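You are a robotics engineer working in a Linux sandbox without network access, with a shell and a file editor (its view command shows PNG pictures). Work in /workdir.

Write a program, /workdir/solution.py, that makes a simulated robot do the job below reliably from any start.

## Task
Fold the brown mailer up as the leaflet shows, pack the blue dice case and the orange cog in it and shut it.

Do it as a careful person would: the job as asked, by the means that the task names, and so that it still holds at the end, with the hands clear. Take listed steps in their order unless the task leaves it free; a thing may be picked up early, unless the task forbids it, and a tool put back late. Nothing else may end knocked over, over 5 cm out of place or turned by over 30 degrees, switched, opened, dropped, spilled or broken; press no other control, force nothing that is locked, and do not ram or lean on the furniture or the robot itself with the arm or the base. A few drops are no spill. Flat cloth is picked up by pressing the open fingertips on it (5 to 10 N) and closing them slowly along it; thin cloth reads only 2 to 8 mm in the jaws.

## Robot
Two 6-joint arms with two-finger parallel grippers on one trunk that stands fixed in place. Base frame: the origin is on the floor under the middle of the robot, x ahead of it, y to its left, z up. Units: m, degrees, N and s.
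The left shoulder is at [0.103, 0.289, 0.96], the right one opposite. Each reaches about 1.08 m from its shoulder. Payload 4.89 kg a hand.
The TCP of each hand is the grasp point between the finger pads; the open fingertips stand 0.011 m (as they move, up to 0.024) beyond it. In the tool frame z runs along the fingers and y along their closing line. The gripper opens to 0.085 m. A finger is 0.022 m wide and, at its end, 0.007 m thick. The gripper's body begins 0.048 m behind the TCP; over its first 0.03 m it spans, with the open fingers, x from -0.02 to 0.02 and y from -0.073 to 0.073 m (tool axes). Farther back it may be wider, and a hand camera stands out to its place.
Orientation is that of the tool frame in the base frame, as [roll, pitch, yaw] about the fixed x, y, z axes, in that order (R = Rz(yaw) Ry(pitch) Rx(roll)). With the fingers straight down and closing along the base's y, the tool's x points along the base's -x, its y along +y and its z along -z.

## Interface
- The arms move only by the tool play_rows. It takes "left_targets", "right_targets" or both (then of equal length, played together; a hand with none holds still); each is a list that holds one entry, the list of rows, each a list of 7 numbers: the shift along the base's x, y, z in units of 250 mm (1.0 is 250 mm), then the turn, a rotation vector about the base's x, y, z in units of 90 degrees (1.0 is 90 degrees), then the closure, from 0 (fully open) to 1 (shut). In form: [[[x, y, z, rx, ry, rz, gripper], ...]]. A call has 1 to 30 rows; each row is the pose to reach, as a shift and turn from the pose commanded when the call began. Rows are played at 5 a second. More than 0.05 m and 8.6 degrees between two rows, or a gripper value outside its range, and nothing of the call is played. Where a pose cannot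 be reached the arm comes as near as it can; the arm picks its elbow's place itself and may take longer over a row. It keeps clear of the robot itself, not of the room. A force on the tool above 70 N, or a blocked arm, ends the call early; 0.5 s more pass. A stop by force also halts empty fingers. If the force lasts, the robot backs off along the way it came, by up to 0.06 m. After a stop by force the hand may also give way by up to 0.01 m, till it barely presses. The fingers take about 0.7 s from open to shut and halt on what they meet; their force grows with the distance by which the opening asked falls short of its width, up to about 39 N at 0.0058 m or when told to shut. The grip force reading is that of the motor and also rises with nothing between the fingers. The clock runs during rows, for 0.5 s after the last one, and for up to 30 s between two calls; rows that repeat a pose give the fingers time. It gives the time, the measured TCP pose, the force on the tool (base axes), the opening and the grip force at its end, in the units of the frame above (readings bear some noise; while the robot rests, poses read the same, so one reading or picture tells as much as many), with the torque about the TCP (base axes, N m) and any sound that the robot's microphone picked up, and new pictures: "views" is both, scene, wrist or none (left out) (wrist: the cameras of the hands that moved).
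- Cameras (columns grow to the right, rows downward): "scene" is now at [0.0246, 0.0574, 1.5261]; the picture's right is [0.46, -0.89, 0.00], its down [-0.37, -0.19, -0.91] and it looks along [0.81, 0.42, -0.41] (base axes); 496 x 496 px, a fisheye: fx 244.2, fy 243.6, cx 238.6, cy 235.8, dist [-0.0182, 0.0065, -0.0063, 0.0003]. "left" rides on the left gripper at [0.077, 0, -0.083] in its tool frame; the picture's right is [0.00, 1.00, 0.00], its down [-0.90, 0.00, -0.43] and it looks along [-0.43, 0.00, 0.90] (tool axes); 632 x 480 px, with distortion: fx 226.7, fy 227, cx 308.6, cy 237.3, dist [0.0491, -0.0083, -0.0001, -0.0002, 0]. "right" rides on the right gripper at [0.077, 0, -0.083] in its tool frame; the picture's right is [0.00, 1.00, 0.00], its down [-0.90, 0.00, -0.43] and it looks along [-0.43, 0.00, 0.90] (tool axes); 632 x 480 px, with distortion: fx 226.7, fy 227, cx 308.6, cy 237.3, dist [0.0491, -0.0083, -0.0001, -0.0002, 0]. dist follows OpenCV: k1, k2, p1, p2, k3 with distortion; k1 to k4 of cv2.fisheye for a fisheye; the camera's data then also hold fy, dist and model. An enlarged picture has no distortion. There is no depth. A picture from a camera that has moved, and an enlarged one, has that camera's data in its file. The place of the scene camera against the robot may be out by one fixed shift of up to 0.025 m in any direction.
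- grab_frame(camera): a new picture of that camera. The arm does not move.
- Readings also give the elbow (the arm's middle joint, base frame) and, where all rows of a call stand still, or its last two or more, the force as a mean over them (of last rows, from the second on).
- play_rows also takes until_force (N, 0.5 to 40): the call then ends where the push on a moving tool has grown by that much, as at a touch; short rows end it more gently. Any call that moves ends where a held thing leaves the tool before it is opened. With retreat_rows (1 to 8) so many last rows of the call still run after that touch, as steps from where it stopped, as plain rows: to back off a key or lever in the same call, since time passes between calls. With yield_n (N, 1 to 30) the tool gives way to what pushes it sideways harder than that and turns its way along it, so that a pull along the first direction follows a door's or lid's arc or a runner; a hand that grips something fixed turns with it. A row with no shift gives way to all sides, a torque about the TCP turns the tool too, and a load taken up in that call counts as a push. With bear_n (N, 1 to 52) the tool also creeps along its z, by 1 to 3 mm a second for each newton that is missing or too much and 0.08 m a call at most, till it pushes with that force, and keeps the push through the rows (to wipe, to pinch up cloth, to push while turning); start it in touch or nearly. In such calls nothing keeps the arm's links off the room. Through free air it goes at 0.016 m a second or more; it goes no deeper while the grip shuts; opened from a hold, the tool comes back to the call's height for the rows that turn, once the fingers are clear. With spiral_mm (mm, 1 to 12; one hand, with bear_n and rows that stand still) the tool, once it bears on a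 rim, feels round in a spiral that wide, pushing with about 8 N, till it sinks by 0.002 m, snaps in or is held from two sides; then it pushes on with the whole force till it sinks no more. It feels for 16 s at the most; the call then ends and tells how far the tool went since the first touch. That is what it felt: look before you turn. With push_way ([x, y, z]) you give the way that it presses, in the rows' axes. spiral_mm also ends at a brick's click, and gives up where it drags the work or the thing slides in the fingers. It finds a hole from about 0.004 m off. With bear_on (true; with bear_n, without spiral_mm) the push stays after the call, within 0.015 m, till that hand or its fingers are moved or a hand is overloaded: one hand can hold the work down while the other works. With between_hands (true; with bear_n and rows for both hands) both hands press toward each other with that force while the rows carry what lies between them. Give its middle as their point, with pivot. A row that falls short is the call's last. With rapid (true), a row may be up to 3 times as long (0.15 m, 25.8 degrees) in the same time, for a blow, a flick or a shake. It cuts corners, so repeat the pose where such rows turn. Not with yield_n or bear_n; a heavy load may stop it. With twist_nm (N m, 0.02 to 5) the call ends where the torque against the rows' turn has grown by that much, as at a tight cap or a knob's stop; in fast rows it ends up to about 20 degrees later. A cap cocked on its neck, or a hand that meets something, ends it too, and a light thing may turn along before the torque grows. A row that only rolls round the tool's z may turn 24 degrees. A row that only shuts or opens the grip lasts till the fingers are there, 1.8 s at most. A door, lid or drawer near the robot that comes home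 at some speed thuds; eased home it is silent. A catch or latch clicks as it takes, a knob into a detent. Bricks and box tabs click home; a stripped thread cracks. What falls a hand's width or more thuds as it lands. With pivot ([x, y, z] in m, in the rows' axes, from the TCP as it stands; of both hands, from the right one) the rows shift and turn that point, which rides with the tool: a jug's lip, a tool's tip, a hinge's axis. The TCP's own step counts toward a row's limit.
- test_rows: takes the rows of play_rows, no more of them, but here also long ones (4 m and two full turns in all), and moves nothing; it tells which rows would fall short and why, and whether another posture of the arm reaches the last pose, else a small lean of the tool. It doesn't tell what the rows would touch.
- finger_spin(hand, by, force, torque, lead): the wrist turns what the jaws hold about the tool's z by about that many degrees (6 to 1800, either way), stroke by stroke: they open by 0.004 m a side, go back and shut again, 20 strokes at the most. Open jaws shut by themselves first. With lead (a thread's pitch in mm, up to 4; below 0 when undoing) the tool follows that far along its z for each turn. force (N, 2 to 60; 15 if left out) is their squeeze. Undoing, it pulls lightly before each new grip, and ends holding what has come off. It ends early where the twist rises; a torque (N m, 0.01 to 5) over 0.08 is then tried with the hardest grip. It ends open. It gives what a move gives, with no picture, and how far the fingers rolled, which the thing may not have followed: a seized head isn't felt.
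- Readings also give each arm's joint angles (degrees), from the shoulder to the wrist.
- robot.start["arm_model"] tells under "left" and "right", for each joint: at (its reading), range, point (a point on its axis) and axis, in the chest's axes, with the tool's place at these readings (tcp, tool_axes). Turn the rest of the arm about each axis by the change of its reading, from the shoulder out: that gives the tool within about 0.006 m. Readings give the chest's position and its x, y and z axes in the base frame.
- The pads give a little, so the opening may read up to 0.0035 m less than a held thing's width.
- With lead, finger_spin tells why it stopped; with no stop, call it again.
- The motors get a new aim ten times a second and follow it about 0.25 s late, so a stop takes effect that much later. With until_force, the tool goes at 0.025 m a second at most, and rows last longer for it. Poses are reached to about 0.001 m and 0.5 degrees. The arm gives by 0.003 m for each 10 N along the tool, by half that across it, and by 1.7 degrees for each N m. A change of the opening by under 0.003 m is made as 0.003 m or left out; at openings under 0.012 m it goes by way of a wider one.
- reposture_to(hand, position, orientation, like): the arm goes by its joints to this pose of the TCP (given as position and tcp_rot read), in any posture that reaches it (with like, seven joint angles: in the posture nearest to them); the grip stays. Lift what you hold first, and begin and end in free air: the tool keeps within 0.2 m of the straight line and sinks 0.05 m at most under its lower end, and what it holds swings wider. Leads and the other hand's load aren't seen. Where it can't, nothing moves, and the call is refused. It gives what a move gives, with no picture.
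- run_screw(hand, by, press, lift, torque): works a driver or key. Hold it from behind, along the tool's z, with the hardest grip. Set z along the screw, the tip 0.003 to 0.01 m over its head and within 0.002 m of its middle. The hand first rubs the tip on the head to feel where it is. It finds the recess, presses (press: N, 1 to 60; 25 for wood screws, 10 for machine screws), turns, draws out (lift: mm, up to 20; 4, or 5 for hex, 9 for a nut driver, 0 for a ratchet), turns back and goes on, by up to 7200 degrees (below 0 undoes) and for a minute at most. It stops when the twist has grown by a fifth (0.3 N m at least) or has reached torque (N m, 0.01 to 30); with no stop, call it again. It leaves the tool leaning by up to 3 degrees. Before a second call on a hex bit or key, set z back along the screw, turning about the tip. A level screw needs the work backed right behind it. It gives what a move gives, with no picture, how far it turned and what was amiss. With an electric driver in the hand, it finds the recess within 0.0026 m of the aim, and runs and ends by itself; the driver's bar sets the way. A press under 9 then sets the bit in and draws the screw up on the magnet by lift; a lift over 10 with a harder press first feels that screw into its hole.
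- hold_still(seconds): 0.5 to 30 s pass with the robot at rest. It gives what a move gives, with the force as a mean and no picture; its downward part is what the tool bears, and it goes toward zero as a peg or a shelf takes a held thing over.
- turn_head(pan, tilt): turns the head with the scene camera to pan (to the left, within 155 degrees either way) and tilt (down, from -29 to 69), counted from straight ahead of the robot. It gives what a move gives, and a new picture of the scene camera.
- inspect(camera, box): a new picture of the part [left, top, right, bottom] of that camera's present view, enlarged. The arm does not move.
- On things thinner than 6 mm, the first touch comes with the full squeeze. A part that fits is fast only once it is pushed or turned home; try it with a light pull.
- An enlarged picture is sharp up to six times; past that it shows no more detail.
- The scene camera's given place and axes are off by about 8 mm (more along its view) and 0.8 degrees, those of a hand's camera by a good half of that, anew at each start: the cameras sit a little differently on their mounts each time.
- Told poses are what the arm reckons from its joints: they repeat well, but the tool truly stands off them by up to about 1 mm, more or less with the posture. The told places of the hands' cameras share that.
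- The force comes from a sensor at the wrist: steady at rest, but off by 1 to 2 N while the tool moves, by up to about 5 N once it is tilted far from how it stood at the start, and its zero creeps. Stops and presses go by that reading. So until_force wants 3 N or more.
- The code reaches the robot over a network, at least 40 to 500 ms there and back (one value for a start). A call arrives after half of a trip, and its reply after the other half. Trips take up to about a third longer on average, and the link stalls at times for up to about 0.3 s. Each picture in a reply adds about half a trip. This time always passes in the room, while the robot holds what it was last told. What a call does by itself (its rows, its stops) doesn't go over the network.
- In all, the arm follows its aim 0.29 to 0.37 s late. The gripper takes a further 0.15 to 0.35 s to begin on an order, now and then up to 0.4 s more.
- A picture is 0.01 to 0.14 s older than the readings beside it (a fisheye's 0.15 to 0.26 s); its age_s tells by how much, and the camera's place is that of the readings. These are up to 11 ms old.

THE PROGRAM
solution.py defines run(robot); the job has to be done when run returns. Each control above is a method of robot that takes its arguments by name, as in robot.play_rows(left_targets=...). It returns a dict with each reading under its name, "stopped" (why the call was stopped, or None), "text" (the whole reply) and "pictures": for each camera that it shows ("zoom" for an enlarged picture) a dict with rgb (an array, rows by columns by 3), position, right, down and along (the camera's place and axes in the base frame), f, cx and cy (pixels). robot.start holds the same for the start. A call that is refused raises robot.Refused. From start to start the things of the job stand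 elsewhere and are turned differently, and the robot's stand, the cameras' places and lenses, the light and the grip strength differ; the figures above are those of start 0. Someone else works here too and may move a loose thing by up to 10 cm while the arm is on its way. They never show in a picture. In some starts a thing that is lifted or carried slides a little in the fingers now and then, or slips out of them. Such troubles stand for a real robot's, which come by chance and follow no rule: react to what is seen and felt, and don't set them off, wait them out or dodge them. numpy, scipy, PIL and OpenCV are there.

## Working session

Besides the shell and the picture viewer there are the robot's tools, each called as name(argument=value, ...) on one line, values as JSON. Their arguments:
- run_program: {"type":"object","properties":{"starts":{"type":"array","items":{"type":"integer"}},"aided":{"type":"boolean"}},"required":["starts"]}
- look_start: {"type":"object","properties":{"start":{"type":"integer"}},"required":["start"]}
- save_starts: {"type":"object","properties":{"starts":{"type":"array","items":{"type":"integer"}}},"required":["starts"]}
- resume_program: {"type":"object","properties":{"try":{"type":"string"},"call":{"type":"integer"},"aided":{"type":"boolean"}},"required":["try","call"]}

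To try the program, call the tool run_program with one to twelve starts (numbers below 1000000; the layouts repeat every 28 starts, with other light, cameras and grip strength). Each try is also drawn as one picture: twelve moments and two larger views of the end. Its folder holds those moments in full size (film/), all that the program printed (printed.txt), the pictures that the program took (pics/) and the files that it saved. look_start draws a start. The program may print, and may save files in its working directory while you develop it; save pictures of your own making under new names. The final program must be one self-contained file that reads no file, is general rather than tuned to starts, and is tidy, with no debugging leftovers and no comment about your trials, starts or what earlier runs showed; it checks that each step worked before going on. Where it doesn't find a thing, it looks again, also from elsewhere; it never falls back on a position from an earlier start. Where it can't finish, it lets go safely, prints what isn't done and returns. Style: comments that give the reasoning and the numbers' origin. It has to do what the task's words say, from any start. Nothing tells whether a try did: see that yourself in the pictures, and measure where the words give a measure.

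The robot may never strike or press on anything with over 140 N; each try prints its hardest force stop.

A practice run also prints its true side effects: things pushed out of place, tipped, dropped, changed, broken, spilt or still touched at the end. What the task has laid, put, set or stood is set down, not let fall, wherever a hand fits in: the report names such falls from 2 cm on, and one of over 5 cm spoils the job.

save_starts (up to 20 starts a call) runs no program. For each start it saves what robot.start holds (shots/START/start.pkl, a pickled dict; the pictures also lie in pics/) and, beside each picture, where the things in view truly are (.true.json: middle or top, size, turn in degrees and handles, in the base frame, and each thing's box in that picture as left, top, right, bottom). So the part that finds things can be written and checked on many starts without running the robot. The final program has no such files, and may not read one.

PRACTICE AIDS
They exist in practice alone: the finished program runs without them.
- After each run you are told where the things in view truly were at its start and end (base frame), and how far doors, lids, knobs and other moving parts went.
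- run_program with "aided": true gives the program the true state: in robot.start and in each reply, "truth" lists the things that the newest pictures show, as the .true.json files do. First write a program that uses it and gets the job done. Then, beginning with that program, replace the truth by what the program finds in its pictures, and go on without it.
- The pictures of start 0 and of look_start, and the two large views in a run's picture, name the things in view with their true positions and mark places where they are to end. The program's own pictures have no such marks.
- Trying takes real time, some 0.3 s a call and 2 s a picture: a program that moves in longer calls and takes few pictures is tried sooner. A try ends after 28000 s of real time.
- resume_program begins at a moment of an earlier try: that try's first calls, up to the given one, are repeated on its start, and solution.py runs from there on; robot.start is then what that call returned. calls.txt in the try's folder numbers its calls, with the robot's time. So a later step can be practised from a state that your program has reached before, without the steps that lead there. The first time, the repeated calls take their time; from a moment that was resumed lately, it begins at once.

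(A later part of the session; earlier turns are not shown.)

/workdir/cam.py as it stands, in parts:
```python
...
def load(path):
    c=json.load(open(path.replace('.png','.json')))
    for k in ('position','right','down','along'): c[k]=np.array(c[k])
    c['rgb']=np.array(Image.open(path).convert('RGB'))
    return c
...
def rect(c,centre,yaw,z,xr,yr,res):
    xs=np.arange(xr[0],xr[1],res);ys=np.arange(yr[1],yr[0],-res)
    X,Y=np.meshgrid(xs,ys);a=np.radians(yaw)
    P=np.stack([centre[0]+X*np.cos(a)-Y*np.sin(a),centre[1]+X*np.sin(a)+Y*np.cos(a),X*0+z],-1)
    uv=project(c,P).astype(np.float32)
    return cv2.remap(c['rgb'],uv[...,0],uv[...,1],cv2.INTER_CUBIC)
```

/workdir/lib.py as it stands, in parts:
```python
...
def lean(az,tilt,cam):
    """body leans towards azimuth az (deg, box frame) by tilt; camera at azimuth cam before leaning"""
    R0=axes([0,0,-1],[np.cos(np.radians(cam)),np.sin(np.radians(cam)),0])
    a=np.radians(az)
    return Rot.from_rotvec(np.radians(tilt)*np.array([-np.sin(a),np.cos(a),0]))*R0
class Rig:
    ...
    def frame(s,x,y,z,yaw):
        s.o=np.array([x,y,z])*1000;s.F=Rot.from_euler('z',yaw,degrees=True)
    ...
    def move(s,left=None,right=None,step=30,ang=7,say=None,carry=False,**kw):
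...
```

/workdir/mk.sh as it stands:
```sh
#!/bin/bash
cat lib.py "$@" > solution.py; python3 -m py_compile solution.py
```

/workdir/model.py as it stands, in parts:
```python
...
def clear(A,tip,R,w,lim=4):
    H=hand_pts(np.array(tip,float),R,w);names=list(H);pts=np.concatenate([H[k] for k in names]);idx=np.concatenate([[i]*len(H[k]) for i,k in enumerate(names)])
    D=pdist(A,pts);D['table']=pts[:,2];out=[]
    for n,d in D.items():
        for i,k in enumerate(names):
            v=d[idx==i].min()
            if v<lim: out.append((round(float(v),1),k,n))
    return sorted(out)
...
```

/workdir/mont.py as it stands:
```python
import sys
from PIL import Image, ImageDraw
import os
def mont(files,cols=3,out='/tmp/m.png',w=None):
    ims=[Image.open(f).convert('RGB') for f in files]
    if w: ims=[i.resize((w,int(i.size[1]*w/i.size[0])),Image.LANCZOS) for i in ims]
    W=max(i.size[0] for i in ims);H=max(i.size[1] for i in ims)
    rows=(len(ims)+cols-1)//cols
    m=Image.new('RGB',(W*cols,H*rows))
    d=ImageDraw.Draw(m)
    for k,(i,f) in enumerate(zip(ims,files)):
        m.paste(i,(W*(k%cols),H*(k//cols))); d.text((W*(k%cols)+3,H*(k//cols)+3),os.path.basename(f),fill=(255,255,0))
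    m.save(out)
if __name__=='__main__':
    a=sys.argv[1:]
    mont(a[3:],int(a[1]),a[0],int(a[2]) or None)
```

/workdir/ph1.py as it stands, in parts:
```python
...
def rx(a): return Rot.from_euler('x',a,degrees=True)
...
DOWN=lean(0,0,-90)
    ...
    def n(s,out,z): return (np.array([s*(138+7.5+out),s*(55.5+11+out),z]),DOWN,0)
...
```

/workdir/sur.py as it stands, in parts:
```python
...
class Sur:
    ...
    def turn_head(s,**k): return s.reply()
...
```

resume_program(try="026_start5", call=160, aided=true)

```text
start 5: the program ran to its end; ended at 430 s after 45 calls; force stops 0; side effects: none; picture: runs/029_start5/film.png
truly, at the start (base frame, m): brown mailer middle [0.642, -0.033, 0.741], turned -90.0 degrees; blue dice case middle [0.807, -0.295, 0.749], turned -178.0 degrees; brown mailer inside top [0.646, -0.033, 0.743], turned -90.0 degrees; orange cog middle [0.825, 0.233, 0.748], turned 151.0 degrees; brown mailer right inner wall middle [0.641, -0.227, 0.741], turned to 0.0 degrees (shut 90.0, open 0.0); brown mailer right wall top middle [0.641, -0.193, 0.741], turned to 0.0 degrees (shut 90.0, open 0.0); brown mailer right back ear middle [0.726, -0.147, 0.741], turned to 0.0 degrees (shut 90.0, open 0.0); brown mailer right outer wall middle [0.641, -0.158, 0.741], turned to -0.0 degrees (shut 90.0, open 0.0); brown mailer right lid wing middle [0.811, -0.138, 0.741], turned to 0.0 degrees (shut 90.0, open 0.0); brown mailer right front ear middle [0.557, -0.146, 0.741], turned to -0.0 degrees (shut 90.0, open 0.0); brown mailer left inner wall middle [0.642, 0.161, 0.741], turned to 0.0 degrees (shut 90.0, open 0.0); brown mailer left wall top middle [0.642, 0.127, 0.741], turned to 0.0 degrees (shut 90.0, open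 0.0); brown mailer left outer wall middle [0.642, 0.092, 0.741], turned to -0.0 degrees (shut 90.0, open 0.0); brown mailer left front ear middle [0.558, 0.081, 0.741], turned to -0.0 degrees (shut 90.0, open 0.0); brown mailer left back ear middle [0.726, 0.081, 0.741], turned to 0.0 degrees (shut 90.0, open 0.0); brown mailer back wall middle [0.727, -0.033, 0.741], turned to -0.0 degrees (shut 90.0, open 0.0)
truly, at the end (base frame, m): brown mailer middle [0.579, -0.061, 0.741], turned -89.0 degrees; blue dice case middle [0.807, -0.295, 0.749], turned -178.0 degrees; brown mailer inside top [0.583, -0.061, 0.743], turned -89.0 degrees; orange cog middle [0.825, 0.233, 0.748], turned 151.0 degrees; brown mailer left wall top middle [0.578, 0.029, 0.805], turned to 88.2 degrees (shut 90.0, open 0.0); brown mailer left outer wall middle [0.578, 0.032, 0.773], turned to 89.6 degrees (shut 90.0, open 0.0); brown mailer right wall top middle [0.58, -0.151, 0.805], turned to 89.3 degrees (shut 90.0, open 0.0); brown mailer left lid wing middle [0.579, 0.019, 0.779], turned to 94.9 degrees (shut 90.0, open 0.0); brown mailer left inner wall middle [0.578, 0.025, 0.774], turned to 91.1 degrees (shut 90.0, open 0.0); brown mailer left front ear middle [0.547, 0.029, 0.772], turned to 89.5 degrees (shut 90.0, open 0.0); brown mailer right lid wing middle [0.582, -0.143, 0.779], turned to 89.1 degrees (shut 90.0, open 0.0); brown mailer right outer wall middle [0.58, -0.155, 0.773], turned to 89.6 degrees (shut 90.0, open 0.0); brown mailer right inner wall middle [0.58, -0.147, 0.774], turned to 90.1 degrees (shut 90.0, open 0.0); brown mailer right back ear middle [0.61, -0.151, 0.771], turned to 89.5 degrees (shut 90.0, open 0.0); brown mailer lid middle [0.58, -0.061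, 0.802], turned to 91.5 degrees (shut 90.0, open 0.0); brown mailer back wall middle [0.633, -0.06, 0.773], turned to 91.0 degrees (shut 90.0, open 0.0)
truly, parts that move: brown mailer right inner wall turns from 90 (shut) to 0 (open) degrees: 0 at the start, 0 to 90.1 on the way, 90.1 at the end; brown mailer right wall top turns from 90 (shut) to 0 (open) degrees: 0 at the start, 0 to 89.3 on the way, 89.3 at the end; brown mailer right back ear turns from 90 (shut) to 0 (open) degrees: 0 at the start, 0 to 89.5 on the way, 89.5 at the end; brown mailer right outer wall turns from 90 (shut) to 0 (open) degrees: -0 at the start, -0 to 89.6 on the way, 89.6 at the end; brown mailer right lid wing turns from 90 (shut) to 0 (open) degrees: 0 at the start, 0 to 89.1 on the way, 89.1 at the end; brown mailer right front ear turns from 90 (shut) to 0 (open) degrees: -0 at the start, -0 to 89.5 on the way, 89.5 at the end; brown mailer left inner wall turns from 90 (shut) to 0 (open) degrees: 0 at the start, 0 to 94.1 on the way, 91.1 at the end; brown mailer left wall top turns from 90 (shut) to 0 (open) degrees: 0 at the start, 0 to 88.2 on the way, 88.2 at the end
.1] F [0.4, -6.2, 27.6] w 34.7
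caught t=362.1 | r tip [-0.1, 29.7, 224.1] F [1.3, -0.9, 8.1] w 19.9
  # caught BW=90 LLW=95 L=6 RLW=86 TF=2 [([0.0, 0.0, 1.0], -89.0, 0)]
buckled t=366.0 | r tip [-0.2, -7.4, 203.5] F [1.7, -1.0, 4.8] w 19.9
  # buckled BW=90 LLW=95 L=8 RLW=86 TF=45 [([0.0, 0.0, 1.0], -89.0, 0)]
bent t=371.0 | r tip [-0.4, -29.9, 164.0] F [1.0, -0.7, 2.3] w 19.9
  # bent BW=91 LLW=95 L=11 RLW=86 TF=83 [([0.0, 0.0, 1.0], -89.0, 0)]
  # tuck rest BW=91 LLW=95 L=2 RLW=86 TF=45 [([0.0, 0.0, 1.0], -89.0, 0)]
on face t=377.5 | r tip [0.5, 59.2, 198.2] F [1.1, -0.4, -0.7] w 62.3
  #  BW=91 LLW=95 L=2 RLW=86 TF=45 [([0.0, 0.0, 1.0], -89.0, 0)]
(17, 72) t=380.4 | r tip [0.2, 20.3, 167.9] F [1.7, 0.4, 1.5] w 62.6
  #  BW=91 LLW=95 L=15 RLW=86 TF=71 [([0.0, 0.0, 1.0], -89.0, 0)]
(20, 100) t=382.4 | r tip [0.2, 18.4, 148.6] F [1.2, -0.4, 3.2] w 63.3
  #  BW=91 LLW=95 L=17 RLW=86 TF=96 [([0.0, 0.0, 1.0], -89.0, 0)]
(48, 111) t=385.0 | r tip [0.0, -7.4, 104.0] F [0.7, -1.7, 2.8] w 63.3
  #  BW=91 LLW=95 L=45 RLW=88 TF=107 [([0.0, 0.0, 1.0], -89.0, 0)]
(54, 113) t=386.7 | r tip [0.0, -9.4, 94.4] F [0.6, -3.3, 1.9] w 63.7
  #  BW=91 LLW=95 L=50 RLW=88 TF=110 [([0.0, 0.0, 1.0], -89.0, 0)]
(60, 113) t=388.3 | r tip [0.1, -12.1, 85.4] F [1.5, -2.7, 2.0] w 63.3
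  #  BW=91 LLW=95 L=56 RLW=88 TF=110 [([0.0, 1.0, 1.0], -89.0, 0)]
(68, 110) t=390.6 | r tip [0.1, -15.5, 76.9] F [1.5, -1.0, 1.1] w 62.6
  #  BW=91 LLW=95 L=63 RLW=88 TF=109 [([0.0, 1.0, 1.0], -89.0, 0)]
slid t=392.8 | r tip [-0.4, -29.0, 81.2] F [1.3, 4.3, 0.4] w 62.3
  # slid BW=91 LLW=95 L=65 RLW=88 TF=105 [([0.0, 1.0, 1.0], -89.0, 0)]
82 t=394.9 | r tip [-0.0, -33.1, 70.6] F [2.8, 0.7, 2.0] w 61.9
  # 82 BW=91 LLW=95 L=77 RLW=89 TF=100 [([0.0, 1.0, 1.0], -89.0, 0)]
home t=397.3 | r tip [-0.2, -33.8, 56.1] F [2.4, -0.6, 4.0] w 61.9
  # home BW=91 LLW=95 L=92 RLW=89 TF=88 [([0.0, 1.0, 1.0], -89.0, 0)]
  # free BW=91 LLW=95 L=91 RLW=89 TF=88 [([0.0, 1.0, 1.0], -89.0, 0)]
  # free BW=91 LLW=95 L=91 RLW=89 TF=88 [([0.0, 1.0, 1.0], -89.0, 0)]
   ! ['stopped in row 9 (right hand): the force on the tool changed by as much as was asked; the commanded pose now l']
pressed t=412.0 | r tip [0.3, -38.1, 61.9] F [0.8, -1.4, 1.0] w 0.0
  # pressed BW=91 LLW=95 L=92 RLW=89 TF=88 [([0.0, 1.0, 1.0], -89.0, 0)]
  # free BW=91 LLW=95 L=92 RLW=89 TF=88 [([0.0, 1.0, 1.0], -89.0, 0)]
  # end BW=91 LLW=95 L=92 RLW=89 TF=88 [([-1.0, 0.0, 1.0], -89.0, 0)]
  # end BW=91 LLW=95 L=92 RLW=89 TF=88 [([-1.0, 0.0, 1.0], -89.0, 0)]
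```

```bash
cd /workdir
grep -i "heard\|click" runs/029_start5/printed.txt | tail; python3 mont.py pics/m29.png 6 250 $(ls runs/029_start5/pics/*zoom*.png | tail -18)
```

```text
(no output)
```

View /workdir/pics/m29.png

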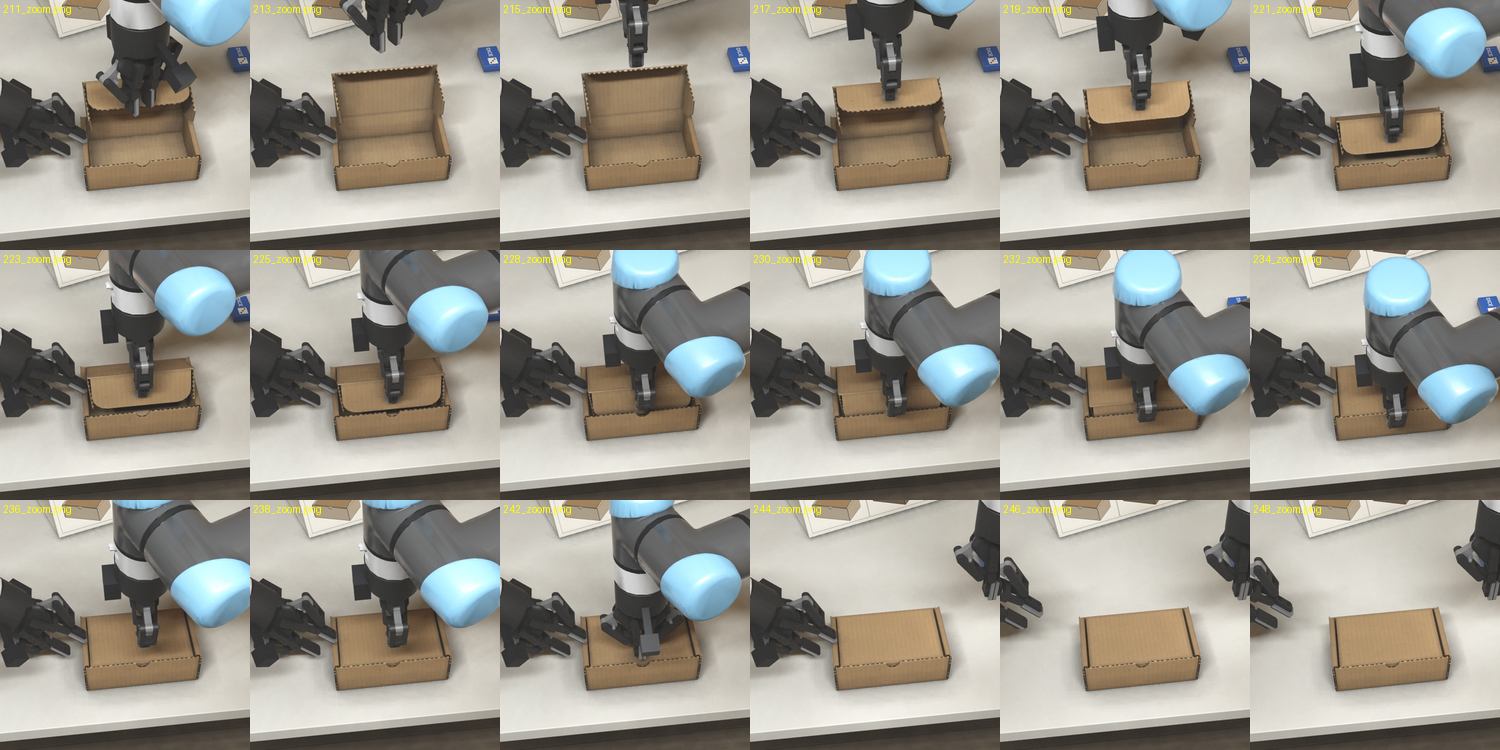

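```bash
cd /workdir && cat cam.py && ls shots/0 shots/0/pics && python3 - <<'E'
import json,glob
for i in range(28):
    T={}
    for f in glob.glob(f'shots/{i}/pics/*.true.json'):
        d=json.load(open(f))
        for t in (d if isinstance(d,list) else d.get('things',d)): T[t['name']]=t
    names=[n for n in T if not n.startswith('brown mailer ')]
    print(i,' | '.join(f"{n.split()[-1]} {T[n].get('centre')} {T[n].get('yaw')}" for n in sorted(names)))
E
python3 mont.py pics/allscene.png 7 230 $(for i in $(seq 0 27); do ls shots/$i/pics/*scene.png; done)
```

```text
import numpy as np, json, cv2
from PIL import Image
def load(path):
    c=json.load(open(path.replace('.png','.json')))
    for k in ('position','right','down','along'): c[k]=np.array(c[k])
    c['rgb']=np.array(Image.open(path).convert('RGB'))
    return c
def project(c,P):
    P=np.asarray(P,float)-c['position']
    x=P@c['right'];y=P@c['down'];z=P@c['along']
    d=c.get('dist');m=c.get('model')
    if m=='fisheye':
        r=np.hypot(x,y);th=np.arctan2(r,z)
        td=th*(1+d[0]*th**2+d[1]*th**4+d[2]*th**6+d[3]*th**8)
        s=td/np.maximum(r,1e-9);u=x*s;v=y*s
    else:
        u=x/z;v=y/z
        if d is not None:
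            r2=u*u+v*v;k=1+d[0]*r2+d[1]*r2**2+d[4]*r2**3
            u,v=u*k+2*d[2]*u*v+d[3]*(r2+2*u*u),v*k+d[2]*(r2+2*v*v)+2*d[3]*u*v
    return np.stack([u*c['f']+c['cx'],v*c.get('fy',c['f'])+c['cy']],-1)
def rect(c,centre,yaw,z,xr,yr,res):
    xs=np.arange(xr[0],xr[1],res);ys=np.arange(yr[1],yr[0],-res)
    X,Y=np.meshgrid(xs,ys);a=np.radians(yaw)
    P=np.stack([centre[0]+X*np.cos(a)-Y*np.sin(a),centre[1]+X*np.sin(a)+Y*np.cos(a),X*0+z],-1)
    uv=project(c,P).astype(np.float32)
    return cv2.remap(c['rgb'],uv[...,0],uv[...,1],cv2.INTER_CUBIC)
shots/0:
pics
start.pkl

shots/0/pics:
000_left.json
000_left.png
000_left.true.json
000_right.json
000_right.png
000_right.true.json
000_scene.json
000_scene.png
000_scene.true.json
0 case [0.874, -0.245, 0.749] -152.0 | mailer [0.766, 0.132, 0.741] 18.0 | cog [0.847, 0.447, 0.748] 31.0
1 case [0.752, -0.289, 0.749] 148.0 | mailer [0.577, 0.014, 0.741] 133.0 | cog [0.555, 0.327, 0.748] 54.0
2 case [0.656, -0.337, 0.749] 164.0 | mailer [0.762, 0.048, 0.741] -66.0 | cog [0.821, 0.31, 0.748] 134.0
3 case [0.777, -0.14, 0.749] -140.0 | mailer [0.655, 0.06, 0.741] -91.0 | cog [0.719, 0.383, 0.748] -38.0
4 case [0.862, -0.203, 0.749] -153.0 | mailer [0.725, 0.109, 0.741] -133.0 | cog [0.654, 0.321, 0.748] -144.0
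5 case [0.807, -0.295, 0.749] -178.0 | mailer [0.642, -0.033, 0.741] -90.0 | cog [0.825, 0.233, 0.748] 151.0
6 case [0.646, -0.351, 0.749] -5.0 | mailer [0.734, 0.109, 0.741] 150.0 | cog [0.588, 0.334, 0.748] -167.0
7 case [0.62, -0.31, 0.749] 22.0 | mailer [0.659, -0.002, 0.741] 109.0 | cog [0.66, 0.316, 0.748] -74.0
8 case [0.671, -0.386, 0.749] 44.0 | mailer [0.636, -0.125, 0.741] -43.0 | cog [0.555, 0.118, 0.748] 120.0
9 case [0.605, -0.276, 0.749] 72.0 | mailer [0.639, -0.051, 0.741] -43.0 | cog [0.556, 0.278, 0.748] -46.0
10 case [0.924, -0.231, 0.749] -162.0 | mailer [0.747, 0.004, 0.741] 30.0 | cog [0.866, 0.292, 0.748] 150.0
11 case [0.593, -0.494, 0.749] -147.0 | mailer [0.64, -0.056, 0.741] -10.0 | cog [0.808, 0.212, 0.748] 53.0
12 case [0.623, -0.386, 0.749] -133.0 | mailer [0.733, -0.114, 0.741] -133.0 | cog [0.674, 0.167, 0.748] 77.0
13 case [0.641, -0.388, 0.749] -19.0 | mailer [0.612, 0.064, 0.741] -101.0 | cog [0.619, 0.348, 0.748] -83.0
14 case [0.502, -0.361, 0.749] 127.0 | mailer [0.694, -0.166, 0.741] -32.0 | cog [0.665, 0.146, 0.748] -104.0
15 case [0.634, -0.454, 0.749] 67.0 | mailer [0.733, 0.022, 0.741] 104.0 | cog [0.785, 0.329, 0.748] -77.0
16 case [0.606, -0.416, 0.749] -178.0 | mailer [0.708, -0.007, 0.741] -172.0 | cog [0.878, 0.375, 0.748] 168.0
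17 case [0.635, -0.345, 0.749] -22.0 | mailer [0.681, -0.03, 0.741] -148.0 | cog [0.621, 0.175, 0.748] 117.0
18 case [0.629, -0.488, 0.749] -61.0 | mailer [0.784, -0.032, 0.741] 114.0 | cog [0.608, 0.264, 0.748] -95.0
19 case [0.774, -0.274, 0.749] 165.0 | mailer [0.69, 0.09, 0.741] -155.0 | cog [0.89, 0.282, 0.748] -123.0
20 case [0.71, -0.179, 0.749] 31.0 | mailer [0.622, 0.1, 0.741] -101.0 | cog [0.828, 0.328, 0.748] -107.0
21 case [0.777, -0.414, 0.749] 114.0 | mailer [0.658, -0.077, 0.741] -101.0 | cog [0.825, 0.088, 0.748] -126.0
22 case [0.815, -0.413, 0.749] 114.0 | mailer [0.777, -0.156, 0.741] 46.0 | cog [0.533, 0.111, 0.748] -37.0
23 case [0.463, -0.377, 0.749] 70.0 | mailer [0.698, -0.111, 0.741] -134.0 | cog [0.846, 0.131, 0.748] 25.0
24 case [0.579, -0.43, 0.749] -108.0 | mailer [0.694, -0.121, 0.741] 86.0 | cog [0.687, 0.203, 0.748] -18.0
25 case [0.628, -0.466, 0.749] 50.0 | mailer [0.611, -0.126, 0.741] -150.0 | cog [0.516, 0.187, 0.748] -10.0
26 case [0.701, -0.249, 0.749] 29.0 | mailer [0.506, -0.049, 0.741] -99.0 | cog [0.682, 0.16, 0.748] 62.0
27 case [0.709, -0.269, 0.749] -35.0 | mailer [0.741, 0.153, 0.741] 140.0 | cog [0.674, 0.431, 0.748] -46.0
```

View /workdir/pics/allscene.png

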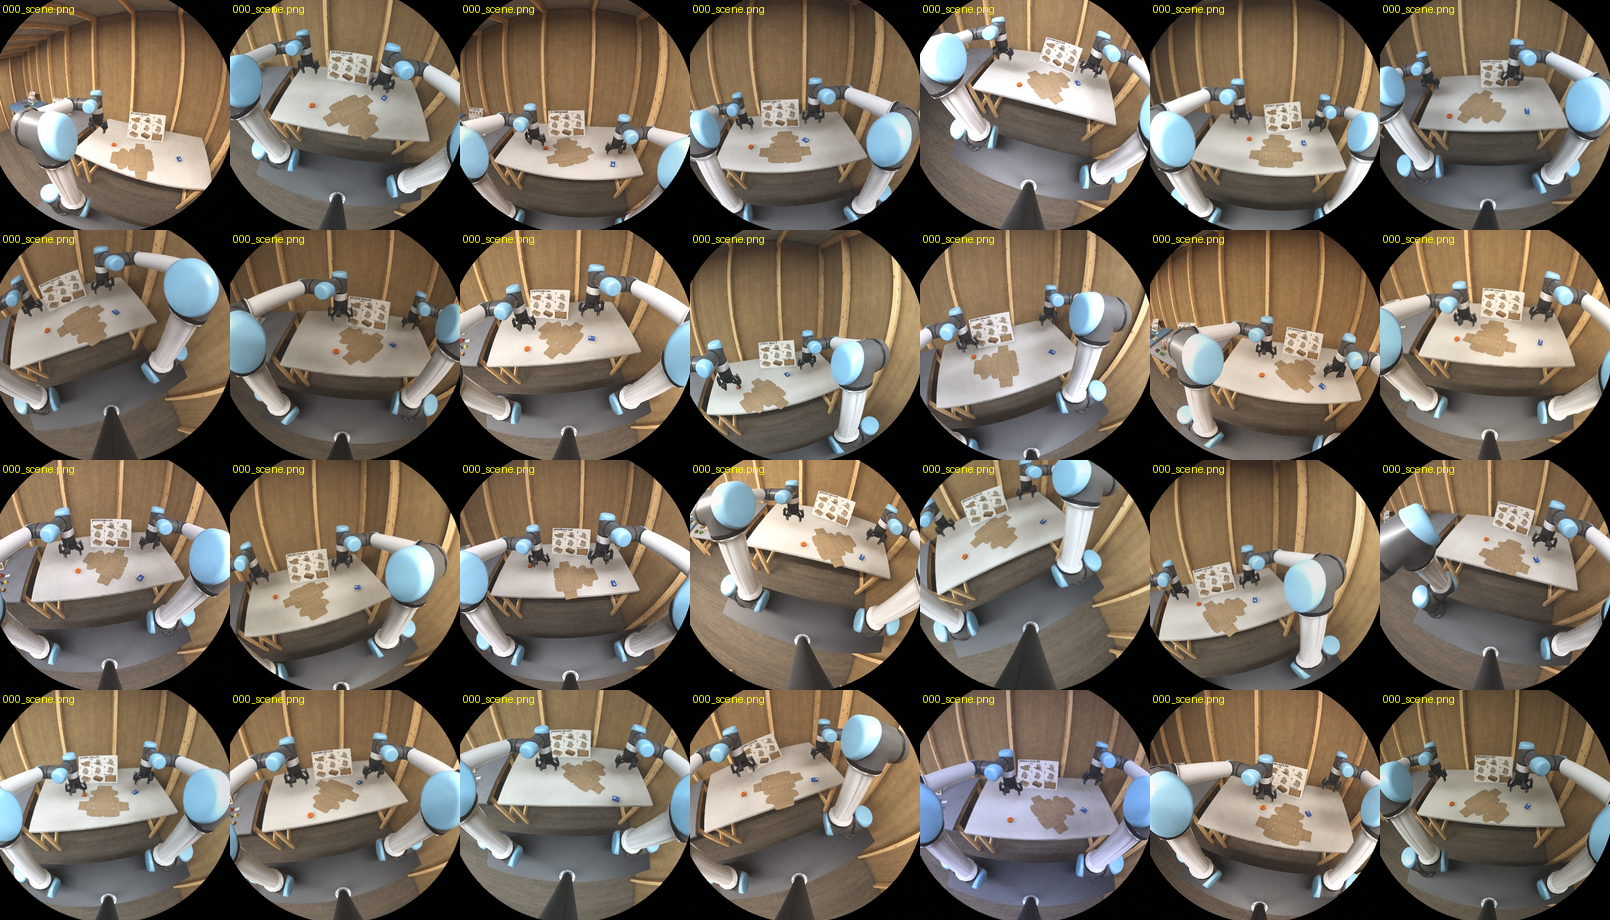

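```bash
cd /workdir && cat model.py && python3 -c "
import pickle;s=pickle.load(open('shots/0/start.pkl','rb'));print({k:(type(v).__name__) for k,v in s.items()});print({k:(v if k!='rgb' else v.shape) for k,v in s['pictures']['scene'].items()})"; cat runs/029_start5/pics/248_zoom.json
```

```text
"""offline geometry: blank, gripper, arm (mm)"""
import numpy as np, cv2, pickle
from scipy.spatial.transform import Rotation as Rot
def mir(p,sx=1,sy=1): return [(x*sx,y*sy) for x,y in p]
def sym(p): return list(p)+[(-x,y) for x,y in p[::-1]]
def symy(p): return list(p)+[(x,-y) for x,y in p[::-1]]
EAR=[(90,57),(134,57.5),(138,61),(138,99.5),(113,112.5),(90,114)]
WING=[(82,119.5),(91,120),(100,123),(110,130),(118,137),(127,148),(135.5,163),(135.5,195),(82,213.5)]
# name:(parent,pivot,axis,polygon)
P={'floor':(None,None,None,[(93,-54),(93,54),(-93,54),(-93,-54)]),
 'FW':('floor',(0,-54),(-1,0),sym([(90,-54),(90,-116.7),(10.5,-116.7),(8,-110),(3,-106.5)])),
 'BW':('floor',(0,54),(1,0),sym([(90,54),(90,117)])),
 'L':('BW',(0,117),(1,0),sym([(82,117),(82,221.4)])),
 'TF':('L',(0,221.4),(1,0),sym([(77,221.4),(77,258),(74.5,267),(68,274.5),(58,277.3)]))}
for n,s in(('R',1),('L',-1)):
    ax=(0,-s)
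    P[n+'FE']=('FW',(90*s,0),ax,mir(EAR,s,-1));P[n+'BE']=('BW',(90*s,0),ax,mir(EAR,s,1))
    P[n+'LW']=('L',(82*s,0),ax,mir(WING,s))
    P[n+'OW']=('floor',(93*s,0),ax,mir(symy([(93,55.5),(156.2,55.5)]),s))
    P[n+'WT']=(n+'OW',(156.2*s,0),ax,mir(symy([(156.2,51),(162.9,51)]),s))
    P[n+'IW']=(n+'WT',(162.9*s,0),ax,mir(symy([(162.9,51),(223.5,48),(223.5,38),(227,36),(227,20),(223.5,18)]),s))
def fk(A):
    T={}
    for n,(par,piv,ax,poly) in P.items():
        if par is None: T[n]=(np.eye(3),np.zeros(3));continue
        R=Rot.from_rotvec(np.array([ax[0],ax[1],0.])*np.radians(A.get(n,0))).as_matrix();c=np.array([piv[0],piv[1],1.5])
        Rp,tp=T[par];T[n]=(Rp@R,tp+Rp@(c-R@c))
    return T
def poly3(A,z=1.5):
    T=fk(A);return {n:np.c_[np.array(P[n][3],float),np.full(len(P[n][3]),z)]@T[n][0].T+T[n][1] for n in P}
def sd2(poly,q):
    poly=np.array(poly,float);a=poly;b=np.roll(poly,-1,0);e=b-a
    w=q[:,None]-a;t=np.clip((w*e).sum(-1)/(e*e).sum(-1),0,1);d=np.linalg.norm(w-t[...,None]*e,axis=-1).min(1)
    c=((a[:,1]>q[:,1:2])!=(b[:,1]>q[:,1:2]))&(q[:,0:1]<e[:,0]*(q[:,1:2]-a[:,1])/np.where(e[:,1]==0,1e-9,e[:,1])+a[:,0])
    return np.where(c.sum(1)%2,-d,d)
def pdist(A,pts):
    T=fk(A);out={}
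    for n in P:
        q=(pts-T[n][1])@T[n][0];dz=np.abs(q[:,2]-1.5)-1.5
        m=dz<40
        d=np.full(len(q),99.)
        if m.any():
            a=sd2(P[n][3],q[m,:2]);b=dz[m]
            d[m]=np.hypot(np.maximum(a,0),np.maximum(b,0))+np.minimum(np.maximum(a,b),0)
        out[n]=d
    return out
def tip_len(w): return 11+np.sqrt(57.5**2-(37-(85-w)/2)**2)-44
def _box(c,h,R=np.eye(3),s=3.0):
    g=[np.linspace(-a,a,max(2,int(np.ceil(2*a/s))+1)) for a in h]
    G=np.stack(np.meshgrid(*g,indexing='ij'),-1).reshape(-1,3)
    G=G[(np.abs(np.abs(G)-np.array(h))<1e-6).any(1)]
    return G@R.T+c
def _link(a,b,hx,r,s=4):
    a=np.array([0,*a]);b=np.array([0,*b]);d=b-a;L=np.linalg.norm(d);z=d/L;x=np.array([1.,0,0])
    return _box((a+b)/2,(hx,r,L/2+r*0.7),np.c_[x,np.cross(z,x),z],s)
def _cyl(z0,z1,r):
    t=np.linspace(0,2*np.pi,40,endpoint=False);return np.array([(r*np.cos(a),r*np.sin(a),z) for z in np.arange(z0,z1+.1,6) for a in t])
_C={}
def gripper(w):
    """dict part->points, tool frame with origin at the finger tips"""
    w=round(w)
    if w in _C: return _C[w]
    G={};e=tip_len(w)-11;y=w/2;B=149.4+e
    for n,s in(('+',1),('-',-1)):
        m=np.array([1,s,1])
        G['pad'+n]=_box((0,y+3.75,-18.75),(11,3.75,18.75),s=2)*m
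        G['fin'+n]=np.r_[_box((0,y+10.5,-25),(7,3,19)),_link((y+7.7,-44.5),(y+25.7,-51),13.5,6)]*m
        G['spr'+n]=_link((y+7.7,-44.5),(13.2,60.9-B),19.5,6)*m
        k=(85-w)/85*0.8;kn=(30.6+31.7*np.cos(k-.119),54.9+31.7*np.sin(k-.119)-B)
        G['cpl'+n]=np.r_[_link((y+25.7,-51),kn,13.5,6),_link(kn,(30.6,54.9-B),13.5,6)]*m
    G['base']=np.r_[_box((0,0,60-B),(24,40,16),s=5),_cyl(-B-60,45-B,39)]
    G['cam']=np.r_[_box((77,0,138.4-83-B-8),(14,14,14),s=5),_link((0,0),(0,1),1,1)*0+(40,0,20-B),_box((55,0,32-B),(20,5,8),s=5)]
    G['blk']=_box((-51,0,20-B-12),(12,21,23),s=5)
    _C[w]=G;return G
def hand_pts(tip,R,w): return {k:R.apply(v)+tip for k,v in gripper(w).items()}
def clear(A,tip,R,w,lim=4):
    H=hand_pts(np.array(tip,float),R,w);names=list(H);pts=np.concatenate([H[k] for k in names]);idx=np.concatenate([[i]*len(H[k]) for i,k in enumerate(names)])
    D=pdist(A,pts);D['table']=pts[:,2];out=[]
    for n,d in D.items():
        for i,k in enumerate(names):
            v=d[idx==i].min()
            if v<lim: out.append((round(float(v),1),k,n))
    return sorted(out)
# ---- arm
_S=pickle.load(open('/workdir/shots/0/start.pkl','rb'))['arm_model']
J=[0,1,3,4,5,6]
def arm_fk(h,q):
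    M=_S[h];R=np.eye(3);t=np.zeros(3);pts=[];axs=[]
    for k,j in enumerate(J):
        c=np.array(M['point'][j])*1000+[0,0,960];a=np.array(M['axis'][j]);a=a/np.linalg.norm(a)
        pts.append(R@c+t);axs.append(R@a)
        r=Rot.from_rotvec(a*np.radians(q[k]-M['at'][j])).as_matrix();t=t+R@(c-r@c);R=R@r
    return R@(np.array(M['tcp'])*1000+[0,0,960])+t,R@np.array(M['tool_axes']).T,np.array(pts),np.array(axs)
LIM=np.array([_S['left']['range'][j] for j in J])
def arm_ik(h,p,R,q):
    q=np.array(q,float)
    for it in range(60):
        t,r,pts,ax=arm_fk(h,q);e=np.r_[(p-t)/300,Rot.from_matrix(R@r.T).as_rotvec()]
        if np.linalg.norm(e)<1e-4: break
        Jm=np.r_[np.cross(ax,t-pts).T/300,ax.T];dq=np.linalg.solve(Jm.T@Jm+1e-4*np.eye(6),Jm.T@e)
        q=np.clip(q+np.degrees(dq*min(1,0.3/np.abs(dq).max())),LIM[:,0],LIM[:,1])
    return q,np.linalg.norm(e)*300
def draw(A,hands,az=-60,el=30,size=500,scale=1.1,c=(0,20,60),label=''):
    a,e=np.radians([az,el]);v=np.array([np.cos(a)*np.cos(e),np.sin(a)*np.cos(e),np.sin(e)]);r=np.array([-np.sin(a),np.cos(a),0]);u=np.cross(v,r)
    im=np.full((size,size,3),240,np.uint8);pts=[];col=[]
    T=fk(A)
    for n in P:
        poly=np.array(P[n][3],float);lo,hi=poly.min(0),poly.max(0)
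        g=np.stack(np.meshgrid(np.arange(lo[0],hi[0],.9),np.arange(lo[1],hi[1],.9)),-1).reshape(-1,2);d=sd2(poly,g);g=g[d<0];d=d[d<0]
        pts.append(np.c_[g,np.full(len(g),1.5)]@T[n][0].T+T[n][1]);sh=.65+.35*abs(T[n][0][:,2]@[.3,.5,.81])
        col.append(np.where((d>-1.2)[:,None],[60,40,20],np.array([200,160,110])*sh))
    for tip,R,w in hands:
        for k,p in hand_pts(np.array(tip,float),R,w).items():
            pts.append(p);col.append(np.tile({'pad':(0,160,255),'cam':(255,0,0),'bas':(90,90,90)}.get(k[:3],(20,20,20)),(len(p),1)))
    pts=np.concatenate(pts)-c;col=np.concatenate(col);o=np.argsort(pts@v)
    x=(size/2+pts@r*scale).astype(int)[o];y=(size/2-pts@u*scale).astype(int)[o];col=col[o];m=(x>0)&(y>0)&(x<size-1)&(y<size-1)
    X=np.stack([x[m],x[m]+1,x[m],x[m]+1],1).ravel();Y=np.stack([y[m],y[m],y[m]+1,y[m]+1],1).ravel();im[Y,X]=np.repeat(col[m],4,0)
    cv2.putText(im,label,(5,15),0,.5,(0,0,0));return im
{'stopped': 'NoneType', 'text': 'str', 'time_s': 'float', 'left_position': 'list', 'left_tcp_rot': 'list', 'left_contact_force': 'list', 'left_moment': 'list', 'left_grip_width': 'float', 'left_grasp_force': 'float', 'left_joint angles': 'list', 'left_elbow': 'list', 'right_position': 'list', 'right_tcp_rot': 'list', 'right_contact_force': 'list', 'right_moment': 'list', 'right_grip_width': 'float', 'right_grasp_force': 'float', 'right_joint angles': 'list', 'right_elbow': 'list', 'chest position': 'list', 'chest axes': 'list', 'head pan, tilt': 'list', 'pictures': 'dict', 'arm_model': 'dict'}
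{'position': array([0.0246, 0.0574, 1.5261]), 'right': array([ 0.4609, -0.8875,  0.    ]), 'down': array([-0.3656, -0.1899, -0.9112]), 'along': array([ 0.8086,  0.4199, -0.412 ]), 'f': 244.2, 'cx': 238.6, 'cy': 235.8, 'fy': 243.6, 'dist': array([-0.0182,  0.0065, -0.0063,  0.0003]), 'model': 'fisheye', 'age_s': 0.174, 'rgb': (496, 496, 3)}
{"position": [0.0132, -0.0107, 1.4749], "right": [-0.1067, -0.9943, 0.0], "down": [-0.7625, 0.0818, -0.6418], "along": [0.6381, -0.0685, -0.7669], "f": 1055.2, "cx": 269.2, "cy": 265.5, "age_s": 0.17}
```

```bash
cd /workdir && cat > /tmp/tv.py <<'E'
import sys;sys.path.insert(0,'/workdir')
from cam import *
T=[]
for i in range(28):
    c=load(f'shots/{i}/pics/000_scene.png')
    im=rect(c,(0,0),-90,0.74,(-0.9,0.9),(0.2,1.4),0.006)
    for y in(-.6,-.3,0,.3,.6): im[:,int((0.9-y)/.006)]//=2
    for x in(.4,.7,1.0): im[int((1.4-x)/.006)]//=2
    cv2.putText(im,str(i),(3,14),0,.5,(255,255,0),1);T.append(im[:200,:300])
T+=[T[0]*0]*2
Image.fromarray(np.vstack([np.hstack(T[i:i+5]) for i in range(0,30,5)])).save('pics/tv.png')
E
python3 /tmp/tv.py
```

```text
(no output)
```

View /workdir/pics/tv.png

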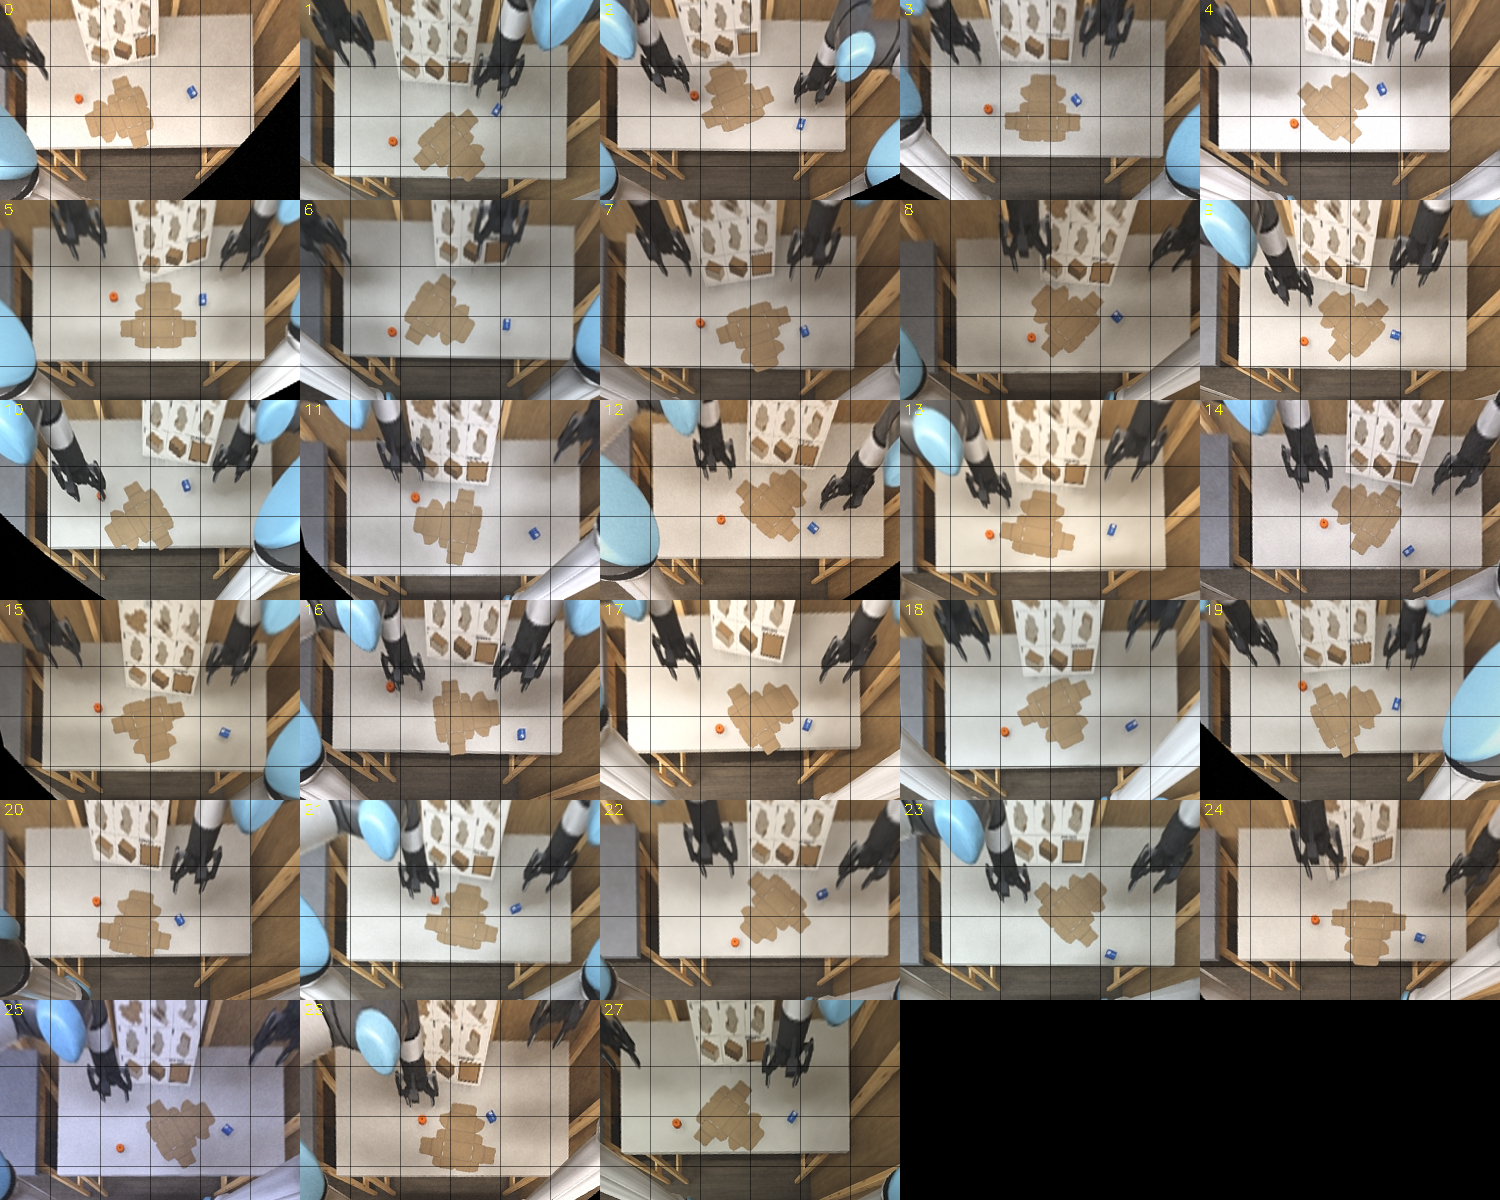

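```bash
cd /workdir && cat > /tmp/col.py <<'E'
import sys;sys.path.insert(0,'/workdir')
from cam import *
import glob
S={k:[] for k in('card','cog','case','tabl','white')};sizes=set()
for i in range(28):
    T={}
    for f in glob.glob(f'shots/{i}/pics/*.true.json'):
        d=json.load(open(f))
        for t in (d if isinstance(d,list) else d.get('things',d)): T[t['name']]=t
    for n in('blue dice case','orange cog'): sizes.add((n,tuple(T[n].get('size',()))))
    for cam in('scene','left','right'):
        c=load(f'shots/{i}/pics/000_{cam}.png')
        seen={t['name'] for t in (lambda d:d if isinstance(d,list) else d.get('things',d))(json.load(open(f'shots/{i}/pics/000_{cam}.true.json')))}
        im=rect(c,(0,0),-90,.74,(-.55,.55),(.4,.9),.005).reshape(-1,3).astype(float);im=im[im.sum(1)>0]
        w=np.median(im[im[:,2]>np.percentile(im[:,2],65)],0);S['white'].append(w)
        def f(p): 
            q=np.log((p+4)/(w+4));return np.stack([q[:,0]-q[:,2],q[:,0]-q[:,1],q.max(1)],1)
        if 'brown mailer' in seen:
            m=T['brown mailer'];p=rect(c,m['centre'],m['yaw'],.743,(-.06,.06),(-.04,.1),.005).reshape(-1,3).astype(float);p=p[p.sum(1)>90]
            if len(p)>200:S['card'].append(np.median(f(p),0))
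        for k,n,sg in(('cog','orange cog',1),('case','blue dice case',-1)):
            if n in seen:
                m=T[n];p=rect(c,m['centre'],0,.755,(-.045,.045),(-.045,.045),.002).reshape(-1,3).astype(float);p=p[p.sum(1)>0]
                if len(p)<1500: continue
                q=f(p);o=np.argsort(-sg*q[:,0 if sg<0 else 1])[:400];S[k].append(np.median(q[o],0))
print(sizes)
for k,v in S.items():
    if v: print(k,len(v),np.round(np.percentile(v,[0,5,50,95,100],axis=0).T,2).tolist())
E
python3 /tmp/col.py
cat > /tmp/pk.py <<'E'
import sys;sys.path.insert(0,'/workdir')
from model import *
exec(open('lib.py').read());exec(open('ph1.py').read())
A={k:90 for k in P if k not in('floor','L','TF','LLW','RLW')};A['L']=3
for w in(46,58):
  for yaw in(0,20,35,-20,-35):
    for X,Y in((0,-4),(20,-4),(30,-4),(38,-4)):
        R=lean(-90,10,-90+yaw);c=[x for x in clear(A,(X,Y,10),R,w,25) if x[2] not in('floor','table')]
        print(w,yaw,X,Y,c[:2])
E
python3 /tmp/pk.py
```

```text
{('orange cog', (0.051, 0.051, 0.017)), ('blue dice case', (0.058, 0.04, 0.018))}
card 84 [[0.32, 0.34, 0.36, 0.38, 0.41], [0.13, 0.13, 0.14, 0.16, 0.18], [-0.37, -0.33, -0.21, -0.16, -0.12]]
cog 67 [[0.03, 0.34, 1.31, 1.48, 1.5], [0.04, 0.23, 0.63, 0.68, 0.68], [-1.5, -0.38, 0.0, 0.12, 0.15]]
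case 62 [[-1.1, -1.07, -0.84, -0.54, 0.01], [-0.51, -0.48, -0.33, -0.18, 0.02], [-0.71, -0.61, -0.28, -0.14, -0.09]]
white 84 [[139.0, 166.15, 211.5, 251.7, 255.0], [143.0, 162.45, 205.0, 244.85, 254.0], [133.0, 151.6, 198.5, 239.4, 254.0]]
46 0 0 -4 [(12.5, 'blk', 'L'), (14.8, 'blk', 'TF')]
46 0 20 -4 [(7.7, 'cpl-', 'RIW'), (8.9, 'cpl-', 'RWT')]
46 0 30 -4 [(-1.4, 'cpl-', 'RIW'), (-0.1, 'cpl-', 'RWT')]
46 0 38 -4 [(-1.5, 'fin-', 'RIW'), (-1.4, 'fin-', 'RWT')]
46 20 0 -4 [(6.0, 'cpl+', 'FW'), (8.9, 'fin+', 'FW')]
46 20 20 -4 [(6.0, 'cpl+', 'FW'), (7.5, 'cpl-', 'RIW')]
46 20 30 -4 [(-1.2, 'cpl-', 'RIW'), (-1.2, 'fin-', 'RIW')]
46 20 38 -4 [(-1.4, 'cpl-', 'RIW'), (-1.4, 'cpl-', 'RWT')]
46 35 0 -4 [(-1.4, 'cpl+', 'FW'), (-1.4, 'fin+', 'FW')]
46 35 20 -4 [(-1.4, 'cpl+', 'FW'), (-1.4, 'fin+', 'FW')]
46 35 30 -4 [(-1.4, 'cpl+', 'FW'), (-1.4, 'fin+', 'FW')]
46 35 38 -4 [(-1.5, 'cpl-', 'RIW'), (-1.4, 'cpl+', 'FW')]
46 -20 0 -4 [(6.0, 'cpl-', 'FW'), (8.9, 'fin-', 'FW')]
46 -20 20 -4 [(6.0, 'cpl-', 'FW'), (7.0, 'cpl-', 'RIW')]
46 -20 30 -4 [(-1.2, 'cpl-', 'RIW'), (-1.2, 'fin-', 'RIW')]
46 -20 38 -4 [(-1.5, 'cpl-', 'RIW'), (-1.5, 'cpl-', 'RWT')]
46 -35 0 -4 [(-1.4, 'cpl-', 'FW'), (-1.4, 'fin-', 'FW')]
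46 -35 20 -4 [(-1.4, 'cpl-', 'FW'), (-1.4, 'fin-', 'FW')]
46 -35 30 -4 [(-1.4, 'cpl-', 'FW'), (-1.4, 'fin-', 'FW')]
46 -35 38 -4 [(-1.5, 'cpl-', 'RIW'), (-1.5, 'cpl-', 'RWT')]
58 0 0 -4 [(12.2, 'blk', 'L'), (15.0, 'blk', 'TF')]
58 0 20 -4 [(3.1, 'cpl-', 'RIW'), (4.1, 'fin-', 'RIW')]
58 0 30 -4 [(-1.5, 'cpl-', 'RFE'), (-1.3, 'cpl-', 'RWT')]
58 0 38 -4 [(-1.4, 'cpl-', 'RFE'), (-1.4, 'fin-', 'RFE')]
58 20 0 -4 [(4.5, 'cpl+', 'FW'), (6.9, 'fin+', 'FW')]
58 20 20 -4 [(2.7, 'cpl-', 'RIW'), (3.2, 'fin-', 'RIW')]
58 20 30 -4 [(-1.5, 'cpl-', 'RIW'), (-1.5, 'cpl-', 'RWT')]
58 20 38 -4 [(-1.5, 'cpl-', 'RIW'), (-1.5, 'cpl-', 'RWT')]
58 35 0 -4 [(-1.5, 'fin+', 'FW'), (-1.1, 'cpl+', 'FW')]
58 35 20 -4 [(-1.5, 'fin+', 'FW'), (-1.1, 'cpl+', 'FW')]
58 35 30 -4 [(-1.5, 'fin+', 'FW'), (-1.1, 'cpl+', 'FW')]
58 35 38 -4 [(-1.5, 'cpl-', 'RWT'), (-1.4, 'cpl-', 'RIW')]
58 -20 0 -4 [(4.5, 'cpl-', 'FW'), (6.9, 'fin-', 'FW')]
58 -20 20 -4 [(2.2, 'cpl-', 'RIW'), (3.2, 'fin-', 'RIW')]
58 -20 30 -4 [(-1.5, 'cpl-', 'RIW'), (-1.4, 'fin-', 'RIW')]
58 -20 38 -4 [(-1.5, 'cpl-', 'RFE'), (-1.5, 'cpl-', 'RIW')]
58 -35 0 -4 [(-1.5, 'fin-', 'FW'), (-1.1, 'cpl-', 'FW')]
58 -35 20 -4 [(-1.5, 'fin-', 'FW'), (-1.1, 'cpl-', 'FW')]
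58 -35 30 -4 [(-1.5, 'fin-', 'FW'), (-1.5, 'fin-', 'RIW')]
58 -35 38 -4 [(-1.5, 'fin-', 'FW'), (-1.4, 'cpl-', 'RIW')]
```

```bash
cd /workdir && cat > e9.py <<'E'
def run(robot):
    r=Rig(robot)
    def test(h,tip,R,label):
        p=np.array(tip,float)-R.apply([0,0,24.5]);p0,R0=r.p[h],r.R[h]
        rows=[[float(v) for v in list((q-p0)/250)+list((R*R0.inv()).as_rotvec()/(np.pi/2))+[1]] for q in(p+[0,0,150],p)]
        t=robot.test_rows(**{h+'_targets':[rows]})['text'];print(label,t[:230].replace('\n',' '))
    r.frame(0,0,0,-90)
    for x in(300,260,220): test('right',(x,-40,710),r.F*rx(25)*DOWN,f'lean25 x{x}')
    for x in(200,160,120): test('right',(x,-40,760),r.F*lean(0,0,0),f'down x{x}')
    for z in(860,820,780): test('right',(100,-140,z),r.F*lean(0,0,0),f'down z{z}')
    o=robot.turn_head(pan=0,tilt=69)
    r.frame(0,0,0,-90)
    r.move(left=[((-450,450,1030),DOWN,85)],right=[((100,330,960),DOWN,85)],step=45,views='both')
E
./mk.sh ph1.py e9.py
```

```text
(no output)
```

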